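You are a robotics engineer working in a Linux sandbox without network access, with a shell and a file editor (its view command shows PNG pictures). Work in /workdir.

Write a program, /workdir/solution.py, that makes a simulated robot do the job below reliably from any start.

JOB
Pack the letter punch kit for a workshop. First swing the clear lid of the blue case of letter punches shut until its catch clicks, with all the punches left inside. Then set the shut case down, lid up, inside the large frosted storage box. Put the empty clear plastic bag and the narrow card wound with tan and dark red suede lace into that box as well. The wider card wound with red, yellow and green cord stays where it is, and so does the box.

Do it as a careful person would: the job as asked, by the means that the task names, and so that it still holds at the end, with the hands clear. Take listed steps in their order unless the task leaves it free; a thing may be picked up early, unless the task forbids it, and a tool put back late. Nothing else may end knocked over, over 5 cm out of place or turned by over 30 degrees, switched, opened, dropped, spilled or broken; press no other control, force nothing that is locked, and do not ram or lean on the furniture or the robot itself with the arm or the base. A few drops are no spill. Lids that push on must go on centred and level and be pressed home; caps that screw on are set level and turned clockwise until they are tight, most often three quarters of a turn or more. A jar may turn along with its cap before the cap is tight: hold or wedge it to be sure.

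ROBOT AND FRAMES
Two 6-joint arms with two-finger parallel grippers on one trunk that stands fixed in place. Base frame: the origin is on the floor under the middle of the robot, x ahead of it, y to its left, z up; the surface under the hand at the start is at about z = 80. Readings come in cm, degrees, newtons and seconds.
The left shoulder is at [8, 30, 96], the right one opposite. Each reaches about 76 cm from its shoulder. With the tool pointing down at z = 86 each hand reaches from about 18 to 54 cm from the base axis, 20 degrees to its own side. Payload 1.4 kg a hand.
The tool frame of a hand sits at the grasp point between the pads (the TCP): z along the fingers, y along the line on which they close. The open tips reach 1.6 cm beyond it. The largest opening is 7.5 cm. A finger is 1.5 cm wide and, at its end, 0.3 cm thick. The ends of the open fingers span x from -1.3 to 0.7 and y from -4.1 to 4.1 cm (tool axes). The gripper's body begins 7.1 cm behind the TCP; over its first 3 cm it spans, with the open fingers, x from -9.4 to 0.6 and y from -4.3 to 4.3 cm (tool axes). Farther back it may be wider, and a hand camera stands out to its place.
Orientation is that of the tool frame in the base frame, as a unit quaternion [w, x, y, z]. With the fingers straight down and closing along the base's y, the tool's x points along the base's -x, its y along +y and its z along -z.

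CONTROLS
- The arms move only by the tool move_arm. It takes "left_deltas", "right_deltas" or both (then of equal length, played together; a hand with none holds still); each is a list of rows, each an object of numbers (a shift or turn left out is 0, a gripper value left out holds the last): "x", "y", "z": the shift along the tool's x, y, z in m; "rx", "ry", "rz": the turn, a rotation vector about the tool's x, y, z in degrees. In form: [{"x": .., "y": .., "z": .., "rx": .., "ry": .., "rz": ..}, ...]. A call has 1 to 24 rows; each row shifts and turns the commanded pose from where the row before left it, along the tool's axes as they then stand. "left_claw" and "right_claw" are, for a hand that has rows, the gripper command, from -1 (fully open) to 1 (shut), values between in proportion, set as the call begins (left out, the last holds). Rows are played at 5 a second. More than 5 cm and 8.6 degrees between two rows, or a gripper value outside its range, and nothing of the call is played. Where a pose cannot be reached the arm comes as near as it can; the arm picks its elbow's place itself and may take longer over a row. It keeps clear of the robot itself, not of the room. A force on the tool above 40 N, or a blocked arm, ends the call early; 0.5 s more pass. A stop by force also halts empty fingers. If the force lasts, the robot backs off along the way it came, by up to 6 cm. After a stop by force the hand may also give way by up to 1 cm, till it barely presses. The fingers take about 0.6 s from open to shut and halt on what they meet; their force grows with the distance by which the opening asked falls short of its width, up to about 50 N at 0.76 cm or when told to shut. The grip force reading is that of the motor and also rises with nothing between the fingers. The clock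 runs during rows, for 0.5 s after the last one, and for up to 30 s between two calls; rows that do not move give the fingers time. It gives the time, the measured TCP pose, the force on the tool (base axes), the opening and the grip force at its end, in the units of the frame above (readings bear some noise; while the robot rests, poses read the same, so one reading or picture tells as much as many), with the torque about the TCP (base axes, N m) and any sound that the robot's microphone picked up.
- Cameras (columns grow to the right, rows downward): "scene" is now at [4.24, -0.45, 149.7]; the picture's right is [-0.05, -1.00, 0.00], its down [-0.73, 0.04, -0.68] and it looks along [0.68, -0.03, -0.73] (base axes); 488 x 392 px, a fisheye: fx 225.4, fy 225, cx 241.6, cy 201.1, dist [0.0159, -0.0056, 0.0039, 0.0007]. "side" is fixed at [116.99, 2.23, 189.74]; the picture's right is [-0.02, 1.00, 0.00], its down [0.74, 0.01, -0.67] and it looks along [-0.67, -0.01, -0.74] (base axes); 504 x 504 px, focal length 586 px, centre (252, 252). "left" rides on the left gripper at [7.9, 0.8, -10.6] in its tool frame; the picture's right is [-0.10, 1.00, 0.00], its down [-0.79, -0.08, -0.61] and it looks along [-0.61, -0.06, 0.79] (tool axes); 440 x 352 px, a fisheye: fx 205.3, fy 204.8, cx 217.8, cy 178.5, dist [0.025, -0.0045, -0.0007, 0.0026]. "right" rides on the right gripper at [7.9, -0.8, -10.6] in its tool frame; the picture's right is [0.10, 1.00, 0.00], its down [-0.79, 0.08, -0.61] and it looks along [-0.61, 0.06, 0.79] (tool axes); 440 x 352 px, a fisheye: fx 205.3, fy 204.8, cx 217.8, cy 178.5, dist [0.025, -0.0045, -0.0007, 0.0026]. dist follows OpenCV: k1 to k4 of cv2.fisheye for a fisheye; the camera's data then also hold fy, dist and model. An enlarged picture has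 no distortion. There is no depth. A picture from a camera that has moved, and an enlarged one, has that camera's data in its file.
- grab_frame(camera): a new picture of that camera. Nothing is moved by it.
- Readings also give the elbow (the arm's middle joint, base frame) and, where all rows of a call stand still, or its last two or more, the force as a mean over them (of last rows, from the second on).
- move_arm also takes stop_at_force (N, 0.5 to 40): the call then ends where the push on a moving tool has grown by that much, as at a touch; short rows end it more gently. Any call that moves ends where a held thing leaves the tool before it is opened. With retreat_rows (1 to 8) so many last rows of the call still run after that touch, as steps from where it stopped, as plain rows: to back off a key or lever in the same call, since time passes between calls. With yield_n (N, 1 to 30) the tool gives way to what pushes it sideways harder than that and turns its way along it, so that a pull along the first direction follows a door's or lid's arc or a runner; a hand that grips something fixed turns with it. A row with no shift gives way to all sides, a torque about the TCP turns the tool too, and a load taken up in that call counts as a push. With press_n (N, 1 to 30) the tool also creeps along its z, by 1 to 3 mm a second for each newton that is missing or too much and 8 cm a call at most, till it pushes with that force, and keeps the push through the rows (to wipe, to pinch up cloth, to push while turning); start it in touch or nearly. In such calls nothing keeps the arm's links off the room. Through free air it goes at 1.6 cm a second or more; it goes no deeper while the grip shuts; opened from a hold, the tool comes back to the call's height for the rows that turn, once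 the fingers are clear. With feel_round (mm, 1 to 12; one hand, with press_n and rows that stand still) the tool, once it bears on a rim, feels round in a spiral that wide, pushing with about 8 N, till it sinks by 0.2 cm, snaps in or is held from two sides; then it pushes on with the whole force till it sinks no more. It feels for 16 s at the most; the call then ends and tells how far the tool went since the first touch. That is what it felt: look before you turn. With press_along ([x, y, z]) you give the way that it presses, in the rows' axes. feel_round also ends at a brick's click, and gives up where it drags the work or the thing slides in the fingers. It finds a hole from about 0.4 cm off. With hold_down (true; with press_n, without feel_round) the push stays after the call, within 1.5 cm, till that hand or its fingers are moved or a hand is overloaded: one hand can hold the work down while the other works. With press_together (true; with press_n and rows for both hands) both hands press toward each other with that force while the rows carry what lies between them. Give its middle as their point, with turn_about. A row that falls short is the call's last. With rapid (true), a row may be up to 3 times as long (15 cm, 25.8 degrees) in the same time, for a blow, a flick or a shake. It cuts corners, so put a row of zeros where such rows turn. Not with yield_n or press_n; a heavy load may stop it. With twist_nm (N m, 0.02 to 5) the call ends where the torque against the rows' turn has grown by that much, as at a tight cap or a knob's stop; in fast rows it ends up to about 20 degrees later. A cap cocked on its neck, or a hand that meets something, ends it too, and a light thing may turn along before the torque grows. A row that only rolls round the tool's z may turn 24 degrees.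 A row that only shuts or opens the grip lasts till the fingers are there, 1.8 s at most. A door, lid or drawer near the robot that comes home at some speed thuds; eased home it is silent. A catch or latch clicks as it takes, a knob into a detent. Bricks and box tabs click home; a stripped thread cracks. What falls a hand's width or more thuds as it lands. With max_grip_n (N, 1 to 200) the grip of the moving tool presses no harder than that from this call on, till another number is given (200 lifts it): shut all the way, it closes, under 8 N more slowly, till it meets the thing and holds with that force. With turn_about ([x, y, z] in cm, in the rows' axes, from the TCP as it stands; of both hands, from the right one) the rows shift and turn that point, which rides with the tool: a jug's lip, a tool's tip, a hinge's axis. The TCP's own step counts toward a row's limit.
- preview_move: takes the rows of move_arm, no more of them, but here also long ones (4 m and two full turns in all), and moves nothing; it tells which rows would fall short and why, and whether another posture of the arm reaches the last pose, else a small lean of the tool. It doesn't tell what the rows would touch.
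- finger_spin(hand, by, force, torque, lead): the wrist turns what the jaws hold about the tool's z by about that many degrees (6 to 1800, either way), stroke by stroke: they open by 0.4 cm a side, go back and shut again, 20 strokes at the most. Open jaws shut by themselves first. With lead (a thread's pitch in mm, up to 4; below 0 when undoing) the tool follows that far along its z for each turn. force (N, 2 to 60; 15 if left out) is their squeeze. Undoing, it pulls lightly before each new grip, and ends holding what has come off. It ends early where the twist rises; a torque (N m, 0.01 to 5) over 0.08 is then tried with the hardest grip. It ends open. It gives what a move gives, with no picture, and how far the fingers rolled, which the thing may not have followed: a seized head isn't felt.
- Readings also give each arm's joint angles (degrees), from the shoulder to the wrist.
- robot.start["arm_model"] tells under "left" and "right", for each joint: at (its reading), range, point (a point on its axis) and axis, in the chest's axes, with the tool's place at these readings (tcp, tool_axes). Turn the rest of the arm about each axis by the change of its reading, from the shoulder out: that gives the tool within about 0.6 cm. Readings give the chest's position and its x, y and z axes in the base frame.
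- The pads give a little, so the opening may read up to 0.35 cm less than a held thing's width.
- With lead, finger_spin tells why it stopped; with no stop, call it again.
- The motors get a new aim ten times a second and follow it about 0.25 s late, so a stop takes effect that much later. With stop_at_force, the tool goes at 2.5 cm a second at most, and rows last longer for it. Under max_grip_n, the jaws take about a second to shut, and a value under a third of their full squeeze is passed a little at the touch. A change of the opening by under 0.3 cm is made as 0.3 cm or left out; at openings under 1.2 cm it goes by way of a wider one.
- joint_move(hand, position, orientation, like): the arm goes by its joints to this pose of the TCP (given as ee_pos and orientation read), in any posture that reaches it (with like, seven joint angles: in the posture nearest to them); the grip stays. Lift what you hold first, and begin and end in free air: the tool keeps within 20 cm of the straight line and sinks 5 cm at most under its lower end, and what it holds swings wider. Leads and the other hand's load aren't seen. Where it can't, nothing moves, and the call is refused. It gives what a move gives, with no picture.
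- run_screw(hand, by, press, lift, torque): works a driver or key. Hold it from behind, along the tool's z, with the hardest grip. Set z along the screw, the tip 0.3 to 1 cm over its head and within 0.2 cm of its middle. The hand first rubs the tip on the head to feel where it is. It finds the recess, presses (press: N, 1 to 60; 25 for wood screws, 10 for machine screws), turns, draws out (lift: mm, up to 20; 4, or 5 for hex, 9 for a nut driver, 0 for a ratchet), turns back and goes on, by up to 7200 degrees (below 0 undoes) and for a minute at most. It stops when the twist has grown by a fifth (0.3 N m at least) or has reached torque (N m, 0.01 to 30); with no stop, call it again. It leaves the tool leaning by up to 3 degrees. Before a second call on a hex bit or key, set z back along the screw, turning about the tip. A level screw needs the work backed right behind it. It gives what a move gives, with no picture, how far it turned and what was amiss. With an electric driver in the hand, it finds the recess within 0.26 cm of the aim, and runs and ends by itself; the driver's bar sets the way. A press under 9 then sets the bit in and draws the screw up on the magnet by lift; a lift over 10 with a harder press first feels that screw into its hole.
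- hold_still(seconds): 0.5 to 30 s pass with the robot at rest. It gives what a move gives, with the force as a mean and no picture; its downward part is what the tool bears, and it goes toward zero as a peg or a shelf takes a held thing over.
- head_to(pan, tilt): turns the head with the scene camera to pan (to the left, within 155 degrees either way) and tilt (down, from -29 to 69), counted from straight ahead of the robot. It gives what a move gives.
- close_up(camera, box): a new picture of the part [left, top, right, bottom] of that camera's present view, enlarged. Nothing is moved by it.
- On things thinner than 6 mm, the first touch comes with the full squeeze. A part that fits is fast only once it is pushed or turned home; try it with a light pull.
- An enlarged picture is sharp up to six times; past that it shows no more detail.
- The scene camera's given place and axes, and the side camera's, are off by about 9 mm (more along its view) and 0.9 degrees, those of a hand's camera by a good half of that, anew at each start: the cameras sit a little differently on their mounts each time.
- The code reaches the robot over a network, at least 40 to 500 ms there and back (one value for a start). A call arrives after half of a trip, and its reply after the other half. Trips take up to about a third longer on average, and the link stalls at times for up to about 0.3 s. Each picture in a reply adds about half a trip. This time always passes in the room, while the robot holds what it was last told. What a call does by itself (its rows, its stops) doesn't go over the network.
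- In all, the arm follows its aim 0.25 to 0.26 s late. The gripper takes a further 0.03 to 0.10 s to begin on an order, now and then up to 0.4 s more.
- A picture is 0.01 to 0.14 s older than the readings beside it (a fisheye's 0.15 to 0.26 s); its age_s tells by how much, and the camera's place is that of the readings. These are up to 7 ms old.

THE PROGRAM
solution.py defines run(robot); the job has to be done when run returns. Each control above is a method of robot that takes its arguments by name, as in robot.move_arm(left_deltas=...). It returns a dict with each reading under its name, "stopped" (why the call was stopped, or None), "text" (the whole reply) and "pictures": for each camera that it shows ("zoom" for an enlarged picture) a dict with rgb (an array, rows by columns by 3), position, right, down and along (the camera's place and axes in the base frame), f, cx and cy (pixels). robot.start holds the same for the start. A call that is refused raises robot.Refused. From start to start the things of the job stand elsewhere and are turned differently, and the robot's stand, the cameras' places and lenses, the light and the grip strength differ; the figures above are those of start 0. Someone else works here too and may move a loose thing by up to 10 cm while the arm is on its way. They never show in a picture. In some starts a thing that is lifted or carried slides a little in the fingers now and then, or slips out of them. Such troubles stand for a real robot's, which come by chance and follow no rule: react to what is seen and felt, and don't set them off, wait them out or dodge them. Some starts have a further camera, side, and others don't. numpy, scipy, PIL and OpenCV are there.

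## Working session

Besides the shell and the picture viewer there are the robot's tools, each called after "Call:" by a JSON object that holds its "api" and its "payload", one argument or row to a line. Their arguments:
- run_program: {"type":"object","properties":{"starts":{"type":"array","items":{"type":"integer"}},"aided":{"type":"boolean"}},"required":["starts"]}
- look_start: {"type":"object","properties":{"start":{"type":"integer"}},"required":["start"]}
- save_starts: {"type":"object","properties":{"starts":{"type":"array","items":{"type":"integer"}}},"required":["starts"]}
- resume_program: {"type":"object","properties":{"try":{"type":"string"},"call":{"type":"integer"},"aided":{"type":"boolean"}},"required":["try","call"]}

Start 0 reads:
clock: 0.0
left_ee_pos: [39.68, 29.96, 88.65]
left_orientation: [-0.001, 0.004, 1.0, 0.003]
left_ft_force: [-0.1, 0.0, 0.5]
left_moment: [0.01, 0.02, 0.0]
left_width: 7.49
left_finger_force: 0.1
left_joint angles: [0.3, 26.7, 0.0, 93.0, 60.4, 90.4, -0.2]
left_elbow: [19.9, 29.9, 119.59]
right_ee_pos: [39.92, -30.06, 88.58]
right_orientation: [0.006, 0.001, 1.0, 0.003]
right_ft_force: [-0.2, -0.2, -0.2]
right_moment: [0.03, 0.01, 0.01]
right_width: 7.49
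right_finger_force: 0.1
right_joint angles: [-0.2, 26.5, 0.0, 93.2, 59.6, 89.7, -0.1]
right_elbow: [19.8, -30.0, 119.59]
chest position: [-0.0, -0.01, 95.99]
chest axes: [[1.0, 0.0, 0.0], [0.0, 1.0, 0.0], [0.0, 0.0, 1.0]]
head pan, tilt: [-2.9, 46.9]
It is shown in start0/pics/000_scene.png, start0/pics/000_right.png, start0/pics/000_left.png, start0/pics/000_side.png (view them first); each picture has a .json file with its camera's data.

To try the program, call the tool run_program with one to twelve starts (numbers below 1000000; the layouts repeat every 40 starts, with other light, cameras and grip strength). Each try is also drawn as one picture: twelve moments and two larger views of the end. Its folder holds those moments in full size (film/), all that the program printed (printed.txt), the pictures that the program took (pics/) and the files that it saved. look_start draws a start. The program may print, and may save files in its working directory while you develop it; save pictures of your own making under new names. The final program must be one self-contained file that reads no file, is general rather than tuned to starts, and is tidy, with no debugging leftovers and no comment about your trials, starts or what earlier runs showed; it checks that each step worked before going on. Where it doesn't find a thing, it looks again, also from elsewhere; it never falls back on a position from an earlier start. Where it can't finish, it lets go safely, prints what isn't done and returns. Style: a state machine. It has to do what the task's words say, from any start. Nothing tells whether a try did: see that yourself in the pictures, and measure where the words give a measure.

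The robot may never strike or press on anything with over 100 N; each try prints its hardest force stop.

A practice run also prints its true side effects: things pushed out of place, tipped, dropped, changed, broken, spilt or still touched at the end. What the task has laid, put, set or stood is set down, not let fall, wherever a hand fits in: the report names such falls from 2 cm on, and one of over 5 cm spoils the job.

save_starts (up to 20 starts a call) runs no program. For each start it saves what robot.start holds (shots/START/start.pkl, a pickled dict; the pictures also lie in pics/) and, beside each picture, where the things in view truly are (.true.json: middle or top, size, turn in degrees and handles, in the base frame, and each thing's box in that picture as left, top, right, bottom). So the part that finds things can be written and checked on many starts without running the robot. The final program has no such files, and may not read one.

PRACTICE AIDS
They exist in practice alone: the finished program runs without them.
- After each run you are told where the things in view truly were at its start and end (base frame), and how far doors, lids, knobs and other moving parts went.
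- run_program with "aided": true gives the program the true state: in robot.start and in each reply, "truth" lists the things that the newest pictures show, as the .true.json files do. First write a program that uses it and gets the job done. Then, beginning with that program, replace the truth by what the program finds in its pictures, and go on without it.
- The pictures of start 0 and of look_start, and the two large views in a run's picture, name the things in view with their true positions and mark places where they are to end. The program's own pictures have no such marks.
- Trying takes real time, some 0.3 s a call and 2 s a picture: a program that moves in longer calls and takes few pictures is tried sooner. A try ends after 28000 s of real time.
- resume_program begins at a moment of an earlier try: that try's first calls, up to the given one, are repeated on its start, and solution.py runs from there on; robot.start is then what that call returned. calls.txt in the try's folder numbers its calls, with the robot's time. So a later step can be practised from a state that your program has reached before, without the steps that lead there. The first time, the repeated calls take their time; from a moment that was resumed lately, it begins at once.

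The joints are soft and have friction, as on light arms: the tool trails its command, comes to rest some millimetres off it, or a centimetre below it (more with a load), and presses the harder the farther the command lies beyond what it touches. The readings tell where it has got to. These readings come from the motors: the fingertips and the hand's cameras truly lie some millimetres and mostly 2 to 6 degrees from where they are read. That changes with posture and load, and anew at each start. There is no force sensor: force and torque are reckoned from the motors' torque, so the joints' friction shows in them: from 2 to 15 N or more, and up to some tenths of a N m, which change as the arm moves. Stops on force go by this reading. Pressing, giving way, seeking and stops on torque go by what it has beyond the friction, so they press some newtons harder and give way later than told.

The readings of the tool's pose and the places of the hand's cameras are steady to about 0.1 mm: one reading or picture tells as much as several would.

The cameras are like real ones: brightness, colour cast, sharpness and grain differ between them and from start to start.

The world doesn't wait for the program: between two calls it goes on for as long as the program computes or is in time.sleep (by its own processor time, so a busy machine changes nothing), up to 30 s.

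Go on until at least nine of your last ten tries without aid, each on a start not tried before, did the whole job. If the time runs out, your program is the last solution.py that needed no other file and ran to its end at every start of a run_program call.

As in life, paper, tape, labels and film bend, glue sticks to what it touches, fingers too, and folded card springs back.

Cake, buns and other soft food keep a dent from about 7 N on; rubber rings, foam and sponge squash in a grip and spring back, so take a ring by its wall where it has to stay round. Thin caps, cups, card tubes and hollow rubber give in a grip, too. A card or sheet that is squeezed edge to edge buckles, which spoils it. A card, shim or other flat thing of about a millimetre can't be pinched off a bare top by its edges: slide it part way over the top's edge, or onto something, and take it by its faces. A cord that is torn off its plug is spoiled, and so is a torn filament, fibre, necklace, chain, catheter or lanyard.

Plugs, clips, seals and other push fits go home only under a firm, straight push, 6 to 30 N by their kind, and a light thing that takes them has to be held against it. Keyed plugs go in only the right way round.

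```bash
cd /workdir; ls -laR . | head -50; cat start0/pics/*.json; nproc; free -g; python3 -c "import cv2, scipy, numpy; print(cv2.__version__, scipy.__version__, numpy.__version__)"; pip list 2>/dev/null
```

```text
.:
total 16
drwxr-xr-x  4 agent agent 4096 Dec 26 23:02 .
drwxr-xr-x 22 root  root  4096 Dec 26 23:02 ..
drwxr-xr-x  2 agent agent 4096 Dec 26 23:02 pics
drwxr-xr-x  3 agent agent 4096 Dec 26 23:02 start0

./pics:
total 8
drwxr-xr-x 2 agent agent 4096 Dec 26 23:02 .
drwxr-xr-x 4 agent agent 4096 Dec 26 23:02 ..

./start0:
total 12
drwxr-xr-x 3 agent agent 4096 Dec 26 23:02 .
drwxr-xr-x 4 agent agent 4096 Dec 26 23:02 ..
drwxr-xr-x 2 agent agent 4096 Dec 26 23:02 pics

./start0/pics:
total 1228
drwxr-xr-x 2 agent agent   4096 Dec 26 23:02 .
drwxr-xr-x 3 agent agent   4096 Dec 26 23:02 ..
-rw-r--r-- 1 agent agent    270 Jan  1  1970 000_left.json
-rw-r--r-- 1 agent agent 252127 Jan  1  1970 000_left.png
-rw-r--r-- 1 agent agent    272 Jan  1  1970 000_right.json
-rw-r--r-- 1 agent agent 212372 Jan  1  1970 000_right.png
-rw-r--r-- 1 agent agent    270 Jan  1  1970 000_scene.json
-rw-r--r-- 1 agent agent 318873 Jan  1  1970 000_scene.png
-rw-r--r-- 1 agent agent    195 Jan  1  1970 000_side.json
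-rw-r--r-- 1 agent agent 444837 Jan  1  1970 000_side.png
{"position": [31.7, 30.87, 99.33], "right": [0.1073, 0.9943, 0.0066], "down": [0.7875, -0.089, 0.6098], "along": [0.6068, -0.0602, -0.7925], "f": 205.3, "cx": 217.8, "cy": 178.5, "fy": 204.8, "dist": [0.025, -0.0045, -0.0007, 0.0026], "model": "fisheye", "age_s": 0.232}{"position": [31.84, -30.83, 99.09], "right": [-0.0961, 0.9954, 0.0035], "down": [0.7801, 0.0731, 0.6213], "along": [0.6182, 0.0625, -0.7835], "f": 205.3, "cx": 217.8, "cy": 178.5, "fy": 204.8, "dist": [0.025, -0.0045, -0.0007, 0.0026], "model": "fisheye", "age_s": 0.193}{"position": [4.24, -0.45, 149.7], "right": [-0.0502, -0.9987, 0.0], "down": [-0.7296, 0.0367, -0.6829], "along": [0.682, -0.0343, -0.7305], "f": 225.4, "cx": 241.6, "cy": 201.1, "fy": 225.0, "dist": [0.0159, -0.0056, 0.0039, 0.0007], "model": "fisheye", "age_s": 0.241}{"position": [116.99, 2.23, 189.74], "right": [-0.0183, 0.9998, 0.0], "down": [0.7412, 0.0135, -0.6711], "along": [-0.671, -0.0123, -0.7414], "f": 585.5, "cx": 252.0, "cy": 252.0, "age_s": 0.017}2
               total        used        free      shared  buff/cache   available
Mem:               3           0           3           0           0           3
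Swap:              0           0           0
4.12.0 1.16.1 2.3.5
```

View /workdir/start0/pics/000_scene.png

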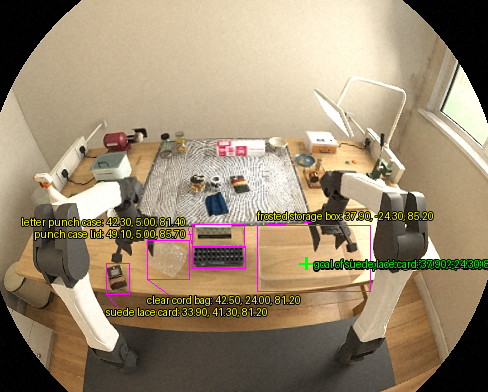

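View /workdir/start0/pics/000_side.png

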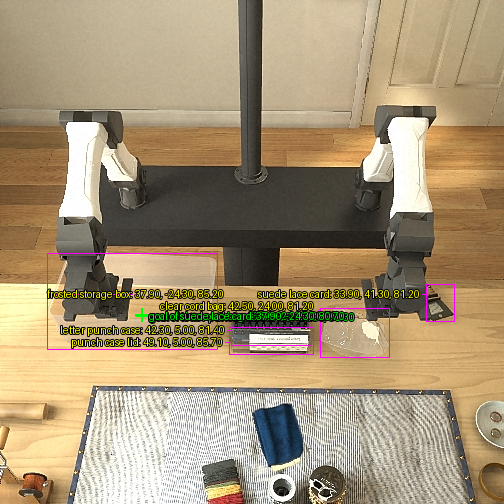

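View /workdir/start0/pics/000_left.png

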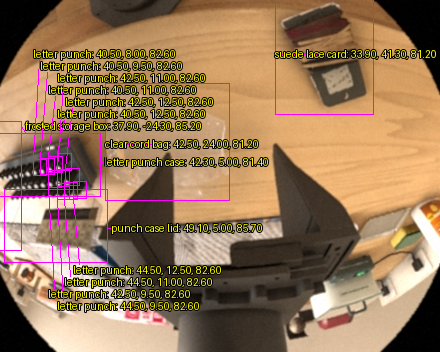

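View /workdir/start0/pics/000_right.png

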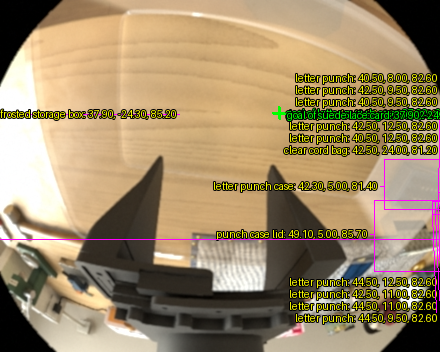

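Call:
{"api": "save_starts", "payload": {
  "starts": [0,1,2,3,4,5,6,7,8,9,10,11,12,13,14,15,16,17,18,19]
}}

```text
shots/0: start.pkl, pics/000_scene.true.json, pics/000_right.true.json, pics/000_left.true.json, pics/000_side.true.json
shots/1: start.pkl, pics/000_scene.true.json, pics/000_right.true.json, pics/000_left.true.json, pics/000_side.true.json
shots/2: start.pkl, pics/000_scene.true.json, pics/000_right.true.json, pics/000_left.true.json, pics/000_side.true.json
shots/3: start.pkl, pics/000_scene.true.json, pics/000_right.true.json, pics/000_left.true.json, pics/000_side.true.json
shots/4: start.pkl, pics/000_scene.true.json, pics/000_right.true.json, pics/000_left.true.json, pics/000_side.true.json
shots/5: start.pkl, pics/000_scene.true.json, pics/000_right.true.json, pics/000_left.true.json, pics/000_side.true.json
shots/6: start.pkl, pics/000_scene.true.json, pics/000_right.true.json, pics/000_left.true.json, pics/000_side.true.json
shots/7: start.pkl, pics/000_scene.true.json, pics/000_right.true.json, pics/000_left.true.json, pics/000_side.true.json
shots/8: start.pkl, pics/000_scene.true.json, pics/000_right.true.json, pics/000_left.true.json, pics/000_side.true.json
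shots/9: start.pkl, pics/000_scene.true.json, pics/000_right.true.json, pics/000_left.true.json, pics/000_side.true.json
shots/10: start.pkl, pics/000_scene.true.json, pics/000_right.true.json, pics/000_left.true.json, pics/000_side.true.json
shots/11: start.pkl, pics/000_scene.true.json, pics/000_right.true.json, pics/000_left.true.json, pics/000_side.true.json
shots/12: start.pkl, pics/000_scene.true.json, pics/000_right.true.json, pics/000_left.true.json, pics/000_side.true.json
shots/13: start.pkl, pics/000_scene.true.json, pics/000_right.true.json, pics/000_left.true.json, pics/000_side.true.json
shots/14: start.pkl, pics/000_scene.true.json, pics/000_right.true.json, pics/000_left.true.json, pics/000_side.true.json
shots/15: start.pkl, pics/000_scene.true.json, pics/000_right.true.json, pics/000_left.true.json, pics/000_side.true.json
shots/16: start.pkl, pics/000_scene.true.json, pics/000_right.true.json, pics/000_left.true.json, pics/000_side.true.json
shots/17: start.pkl, pics/000_scene.true.json, pics/000_right.true.json, pics/000_left.true.json, pics/000_side.true.json
shots/18: start.pkl, pics/000_scene.true.json, pics/000_right.true.json, pics/000_left.true.json, pics/000_side.true.json
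shots/19: start.pkl, pics/000_scene.true.json, pics/000_right.true.json, pics/000_left.true.json, pics/000_side.true.json
```

```bash
cd /workdir; ls shots/0 shots/0/pics; cat shots/0/pics/000_scene.true.json; echo; cat shots/0/pics/000_left.true.json | head -c 3000; python3 -c "
import pickle
d=pickle.load(open('shots/0/start.pkl','rb'))
for k,v in d.items():
    if k=='pictures':
        for c,p in v.items(): print(c,{a:(b if a!='rgb' else b.shape) for a,b in p.items()})
    else: print(k,repr(v))
"
```

```text
shots/0:
pics
start.pkl

shots/0/pics:
000_left.json
000_left.png
000_left.true.json
000_right.json
000_right.png
000_right.true.json
000_scene.json
000_scene.png
000_scene.true.json
000_side.json
000_side.png
000_side.true.json
{"time_s": 0.0, "things": [{"name": "punch case lid", "centre": [49.1, 5.0, 85.7], "handles": [[48.4, 10.1, 89.9]], "moves": "turns", "axis": [0.0, 1.0, 0.0], "pivot": [46.2, 5.0, 82.6], "now": 105.0, "shut_open": [0.0, 105.0], "box": [192, 224, 244, 247]}, {"name": "letter punch case", "centre": [42.3, 5.0, 81.4], "size": [16.6, 7.0, 2.8], "yaw": -90.0, "tilt": 0, "foot_top_z": [80.0, 82.8], "box": [192, 246, 245, 268]}, {"name": "frosted storage box", "top": [37.9, -24.3, 80.3], "size": [30.0, 14.4], "yaw": -93.0}, {"name": "clear cord bag", "centre": [42.5, 24.0, 81.2], "corners": [[48.6, 27.2, 82.2], [40.1, 30.6, 80.4], [35.0, 20.1, 80.3], [44.8, 15.9, 81.0]], "top_z": 84.6, "box": [147, 240, 189, 279]}, {"name": "frosted storage box", "centre": [37.9, -24.3, 85.2], "size": [32.8, 17.3, 10.5], "yaw": -93.0, "tilt": 0, "foot_top_z": [80.0, 90.5], "box": [257, 225, 370, 291]}, {"name": "suede lace card", "centre": [33.9, 41.3, 81.2], "size": [6.5, 11.1, 2.4], "yaw": -62.0, "tilt": 0, "foot_top_z": [80.0, 82.4], "box": [106, 263, 129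, 294]}, {"name": "letter punch", "centre": [40.5, 12.5, 82.6], "size": [0.7, 0.7, 4.7], "yaw": -90.0, "tilt": 0, "foot_top_z": [80.3, 85.0]}, {"name": "letter punch", "centre": [42.5, 12.5, 82.6], "size": [0.7, 0.7, 4.7], "yaw": -90.0, "tilt": 0, "foot_top_z": [80.3, 85.0]}, {"name": "letter punch", "centre": [44.5, 12.5, 82.6], "size": [0.7, 0.7, 4.7], "yaw": -90.0, "tilt": 0, "foot_top_z": [80.3, 85.0]}, {"name": "letter punch", "centre": [40.5, 11.0, 82.6], "size": [0.7, 0.7, 4.7], "yaw": -90.0, "tilt": 0, "foot_top_z": [80.3, 85.0]}, {"name": "letter punch", "centre": [42.5, 11.0, 82.6], "size": [0.7, 0.7, 4.7], "yaw": -90.0, "tilt": 0, "foot_top_z": [80.3, 85.0]}, {"name": "letter punch", "centre": [44.5, 11.0, 82.6], "size": [0.7, 0.7, 4.7], "yaw": -90.0, "tilt": 0, "foot_top_z": [80.3, 85.0]}, {"name": "letter punch", "centre": [40.5, 9.5, 82.6], "size": [0.7, 0.7, 4.7], "yaw": -90.0, "tilt": 0, "foot_top_z": [80.3, 85.0]}, {"name": "letter punch", "centre": [42.5, 9.5, 82.6], "size": [0.7, 0.7, 4.7], "yaw": -90.0, "tilt": 0, "foot_top_z": [80.3, 85.0]}, {"name": "letter punch", "centre": [44.5, 9.5, 82.6], "size": [0.7, 0.7, 4.7], "yaw": -90.0, "tilt": 0, "foot_top_z": [80.3, 85.0]}, {"name": "letter punch", "centre": [40.5, 8.0, 82.6], "size": [0.7, 0.7, 4.7], "yaw": -90.0, "tilt": 0, "foot_top_z": [80.3, 85.0]}]}
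{"time_s": 0.0, "things": [{"name": "punch case lid", "centre": [49.1, 5.0, 85.7], "handles": [[48.4, 10.1, 89.9]], "moves": "turns", "axis": [0.0, 1.0, 0.0], "pivot": [46.2, 5.0, 82.6], "now": 105.0, "shut_open": [0.0, 105.0], "box": [4, 189, 107, 262]}, {"name": "letter punch case", "centre": [42.3, 5.0, 81.4], "size": [16.6, 7.0, 2.8], "yaw": -90.0, "tilt": 0, "foot_top_z": [80.0, 82.8], "box": [-2, 133, 100, 196]}, {"name": "frosted storage box", "top": [37.9, -24.3, 80.3], "size": [30.0, 14.4], "yaw": -93.0}, {"name": "clear cord bag", "centre": [42.5, 24.0, 81.2], "corners": [[48.6, 27.2, 82.2], [40.1, 30.6, 80.4], [35.0, 20.1, 80.3], [44.8, 15.9, 81.0]], "top_z": 84.6, "box": [105, 83, 229, 200]}, {"name": "frosted storage box", "centre": [37.9, -24.3, 85.2], "size": [32.8, 17.3, 10.5], "yaw": -93.0, "tilt": 0, "foot_top_z": [80.0, 90.5], "box": [-19, 121, 21, 250]}, {"name": "suede lace card", "centre": [33.9, 41.3, 81.2], "size": [6.5, 11.1, 2.4], "yaw": -62.0, "tilt": 0, "foot_top_z": [80.0, 82.4], "box": [275, -11, 373, 114]}, {"name": "letter punch", "centre": [40.5, 12.5, 82.6], "size": [0.7, 0.7, 4.7], "yaw": -90.0, "tilt": 0, "foot_top_z": [80.3, 85.0], "box": [57, 153, 71, 170]}, {"name": "letter punch", "centre": [42.5, 12.5, 82.6], "size": [0.7, 0.7, 4.7], "yaw": -90.0, "tilt": 0, "foot_top_z": [80.3, 85.0], "box": [65, 168, 79, 185]}, {"name": "letter punch", "centre": [44.5, 12.5, 82.6], "size": [0.7, 0.7, 4.7], "yaw": -90.0, "tilt": 0, "foot_top_z": [80.3, 85.0], "box": [73, 181, 86, 198]}, {"name": "letter punch", "centre": [40.5, 11.0, 82.6], "size": [0.7, 0.7, 4.7], "yaw": -90.0, "tilt": 0, "foot_top_z": [80.3, 85.0], "box": [48, 156, 62, 172]}, {"name": "letter punch", "centre": [42.5, 11.0, 82.6], "size": [0.7, 0.7, 4.7], "yaw": -90.0, "tilt": 0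, "foot_top_z": [80.3, 85.0], "box": [57, 169, 69, 186]}, {"name": "letter punch", "centre": [44.5, 11.0, 82.6], "size": [0.7, 0.7, 4.7], "yaw": -90.0, "tilt": 0, "foot_top_z": [80.3, 85.0], "box": [64, 182, 77, 199]}, {"name": "letter punch", "centre": [40.5, 9.5, 82.6], "size": [0.7, 0.7, 4.7], "yaw": -90.0, "tilt": 0, "foot_top_z": [80.3, 85.0], "box": [40, 158, 54, 174]}, {"name": "letter punch", "centre": [42.5, 9.5, 82.6], "size": [0.7, 0.7, 4.7], "yaw": -90.0, "tilt": 0, "foot_top_z": [80.3, 85.0], "box": [48, 170, 61, 187]}, {"name": "letter punch", "centre": [44.5, 9.5, 82.6], "size": [0.7, 0.7, 4.7], "yaw": -90.0, "tilt": 0, "foot_top_z": [80.3, 85.0], "box": [57, 183, 69, 199]}, {"name": "letter punch", "centre": [40.5, 8.0, 82.6], "size": [0.7, 0.7, 4.7], "yaw": -90.0, "tilt": 0, "foot_top_z": [80.3, 85.0], "box": [33, 159, 46, 175]}]}stopped None
text 'clock: 0.0\nleft_ee_pos: [39.68, 29.96, 88.65]\nleft_orientation: [-0.001, 0.004, 1.0, 0.003]\nleft_ft_force: [-0.1, 0.0, 0.5]\nleft_moment: [0.01, 0.02, 0.0]\nleft_width: 7.49\nleft_finger_force: 0.1\nleft_joint angles: [0.3, 26.7, 0.0, 93.0, 60.4, 90.4, -0.2]\nleft_elbow: [19.9, 29.9, 119.59]\nright_ee_pos: [39.92, -30.06, 88.58]\nright_orientation: [0.006, 0.001, 1.0, 0.003]\nright_ft_force: [-0.2, -0.2, -0.2]\nright_moment: [0.03, 0.01, 0.01]\nright_width: 7.49\nright_finger_force: 0.1\nright_joint angles: [-0.2, 26.5, 0.0, 93.2, 59.6, 89.7, -0.1]\nright_elbow: [19.8, -30.0, 119.59]\nchest position: [-0.0, -0.01, 95.99]\nchest axes: [[1.0, 0.0, 0.0], [0.0, 1.0, 0.0], [0.0, 0.0, 1.0]]\nhead pan, tilt: [-2.9, 46.9]'
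clock 0.0
left_ee_pos [39.68, 29.96, 88.65]
left_orientation [-0.001, 0.004, 1.0, 0.003]
left_ft_force [-0.1, 0.0, 0.5]
left_moment [0.01, 0.02, 0.0]
left_width 7.49
left_finger_force 0.1
left_joint angles [0.3, 26.7, 0.0, 93.0, 60.4, 90.4, -0.2]
left_elbow [19.9, 29.9, 119.59]
right_ee_pos [39.92, -30.06, 88.58]
right_orientation [0.006, 0.001, 1.0, 0.003]
right_ft_force [-0.2, -0.2, -0.2]
right_moment [0.03, 0.01, 0.01]
right_width 7.49
right_finger_force 0.1
right_joint angles [-0.2, 26.5, 0.0, 93.2, 59.6, 89.7, -0.1]
right_elbow [19.8, -30.0, 119.59]
chest position [-0.0, -0.01, 95.99]
chest axes [[1.0, 0.0, 0.0], [0.0, 1.0, 0.0], [0.0, 0.0, 1.0]]
head pan, tilt [-2.9, 46.9]
scene {'position': array([  4.24,  -0.45, 149.7 ]), 'right': array([-0.0502, -0.9987,  0.    ]), 'down': array([-0.7296,  0.0367, -0.6829]), 'along': array([ 0.682 , -0.0343, -0.7305]), 'f': 225.4, 'cx': 241.6, 'cy': 201.1, 'fy': 225.0, 'dist': array([ 0.0159, -0.0056,  0.0039,  0.0007]), 'model': 'fisheye', 'age_s': 0.241, 'rgb': (392, 488, 3)}
right {'position': array([ 31.84, -30.83,  99.09]), 'right': array([-0.0961,  0.9954,  0.0035]), 'down': array([0.7801, 0.0731, 0.6213]), 'along': array([ 0.6182,  0.0625, -0.7835]), 'f': 205.3, 'cx': 217.8, 'cy': 178.5, 'fy': 204.8, 'dist': array([ 0.025 , -0.0045, -0.0007,  0.0026]), 'model': 'fisheye', 'age_s': 0.193, 'rgb': (352, 440, 3)}
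left {'position': array([31.7 , 30.87, 99.33]), 'right': array([0.1073, 0.9943, 0.0066]), 'down': array([ 0.7875, -0.089 ,  0.6098]), 'along': array([ 0.6068, -0.0602, -0.7925]), 'f': 205.3, 'cx': 217.8, 'cy': 178.5, 'fy': 204.8, 'dist': array([ 0.025 , -0.0045, -0.0007,  0.0026]), 'model': 'fisheye', 'age_s': 0.232, 'rgb': (352, 440, 3)}
side {'position': array([116.99,   2.23, 189.74]), 'right': array([-0.0183,  0.9998,  0.    ]), 'down': array([ 0.7412,  0.0135, -0.6711]), 'along': array([-0.671 , -0.0123, -0.7414]), 'f': 585.5, 'cx': 252.0, 'cy': 252.0, 'age_s': 0.017, 'rgb': (504, 504, 3)}
arm_model {'left': {'at': [0.3, 26.72, 0.0, 92.99, 60.42, 90.42, -0.23], 'range': [[-148.0, 173.0], [-88.0, 118.0], [0.0, 0.0], [2.0, 175.0], [-88.0, 88.0], [2.0, 178.0], [-118.0, 118.0]], 'point': [[6.0, 30.0, -4.09], [8.0, 29.99, 0.0], [8.0, 29.99, 0.0], [19.87, 29.92, 23.58], [44.12, 29.79, 16.65], [48.05, 29.78, 9.24], [44.1, 29.82, 5.72]], 'axis': [[0.0, 0.0, -1.0], [0.0053, 1.0, 0.0], [0.0, 0.0, 0.0], [0.0053, 1.0, 0.0], [0.0053, 1.0, 0.0], [1.0, -0.0053, -0.0023], [0.0022, -0.0073, 1.0]], 'slides': [False, False, False, False, False, False, False], 'tcp': [39.67, 29.96, -7.37], 'tool_axes': [[-1.0, 0.0094, 0.0023], [0.0094, 0.9999, 0.0072], [-0.0022, 0.0073, -1.0]]}, 'right': {'at': [-0.21, 26.54, 0.0, 93.24, 59.56, 89.71, -0.14], 'range': [[-148.0, 173.0], [-88.0, 118.0], [0.0, 0.0], [2.0, 175.0], [-88.0, 88.0], [2.0, 178.0], [-118.0, 118.0]], 'point': [[6.0, -30.0, -4.09], [8.0, -30.0, 0.0], [8.0, -30.0, 0.0], [19.8, -30.05, 23.62], [44.04, -30.14, 16.65], [48.08, -30.16, 9.3], [44.17, -30.12, 5.73]], 'axis': [[0.0, 0.0, 1.0], [0.0037, 1.0, 0.0], [0.0, 0.0, 0.0], [0.0037, 1.0, 0.0], [0.0037, 1.0, 0.0], [-0.9999, 0.0037, -0.0115], [0.0115, 0.0049, -0.9999]], 'slides': [False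, False, False, False, False, False, False], 'tcp': [39.92, -30.05, -7.42], 'tool_axes': [[-0.9999, 0.0013, -0.0115], [0.0012, 1.0, 0.0049], [0.0115, 0.0049, -0.9999]]}}
```

Call:
{"api": "save_starts", "payload": {
  "starts": [20,21,22,23,24,25,26,27,28,29,30,31,32,33,34,35,36,37,38,39]
}}

```text
shots/20: start.pkl, pics/000_scene.true.json, pics/000_right.true.json, pics/000_left.true.json, pics/000_side.true.json
shots/21: start.pkl, pics/000_scene.true.json, pics/000_right.true.json, pics/000_left.true.json, pics/000_side.true.json
shots/22: start.pkl, pics/000_scene.true.json, pics/000_right.true.json, pics/000_left.true.json, pics/000_side.true.json
shots/23: start.pkl, pics/000_scene.true.json, pics/000_right.true.json, pics/000_left.true.json, pics/000_side.true.json
shots/24: start.pkl, pics/000_scene.true.json, pics/000_right.true.json, pics/000_left.true.json, pics/000_side.true.json
shots/25: start.pkl, pics/000_scene.true.json, pics/000_right.true.json, pics/000_left.true.json, pics/000_side.true.json
start 26: the simulator could not run this start; take another
shots/27: start.pkl, pics/000_scene.true.json, pics/000_right.true.json, pics/000_left.true.json, pics/000_side.true.json
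shots/28: start.pkl, pics/000_scene.true.json, pics/000_right.true.json, pics/000_left.true.json, pics/000_side.true.json
shots/29: start.pkl, pics/000_scene.true.json, pics/000_right.true.json, pics/000_left.true.json, pics/000_side.true.json
shots/30: start.pkl, pics/000_scene.true.json, pics/000_right.true.json, pics/000_left.true.json, pics/000_side.true.json
shots/31: start.pkl, pics/000_scene.true.json, pics/000_right.true.json, pics/000_left.true.json, pics/000_side.true.json
shots/32: start.pkl, pics/000_scene.true.json, pics/000_right.true.json, pics/000_left.true.json, pics/000_side.true.json
shots/33: start.pkl, pics/000_scene.true.json, pics/000_right.true.json, pics/000_left.true.json, pics/000_side.true.json
shots/34: start.pkl, pics/000_scene.true.json, pics/000_right.true.json, pics/000_left.true.json, pics/000_side.true.json
shots/35: start.pkl, pics/000_scene.true.json, pics/000_right.true.json, pics/000_left.true.json, pics/000_side.true.json
shots/36: start.pkl, pics/000_scene.true.json, pics/000_right.true.json, pics/000_left.true.json, pics/000_side.true.json
shots/37: start.pkl, pics/000_scene.true.json, pics/000_right.true.json, pics/000_left.true.json, pics/000_side.true.json
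shots/38: start.pkl, pics/000_scene.true.json, pics/000_right.true.json, pics/000_left.true.json, pics/000_side.true.json
shots/39: start.pkl, pics/000_scene.true.json, pics/000_right.true.json, pics/000_left.true.json, pics/000_side.true.json
```

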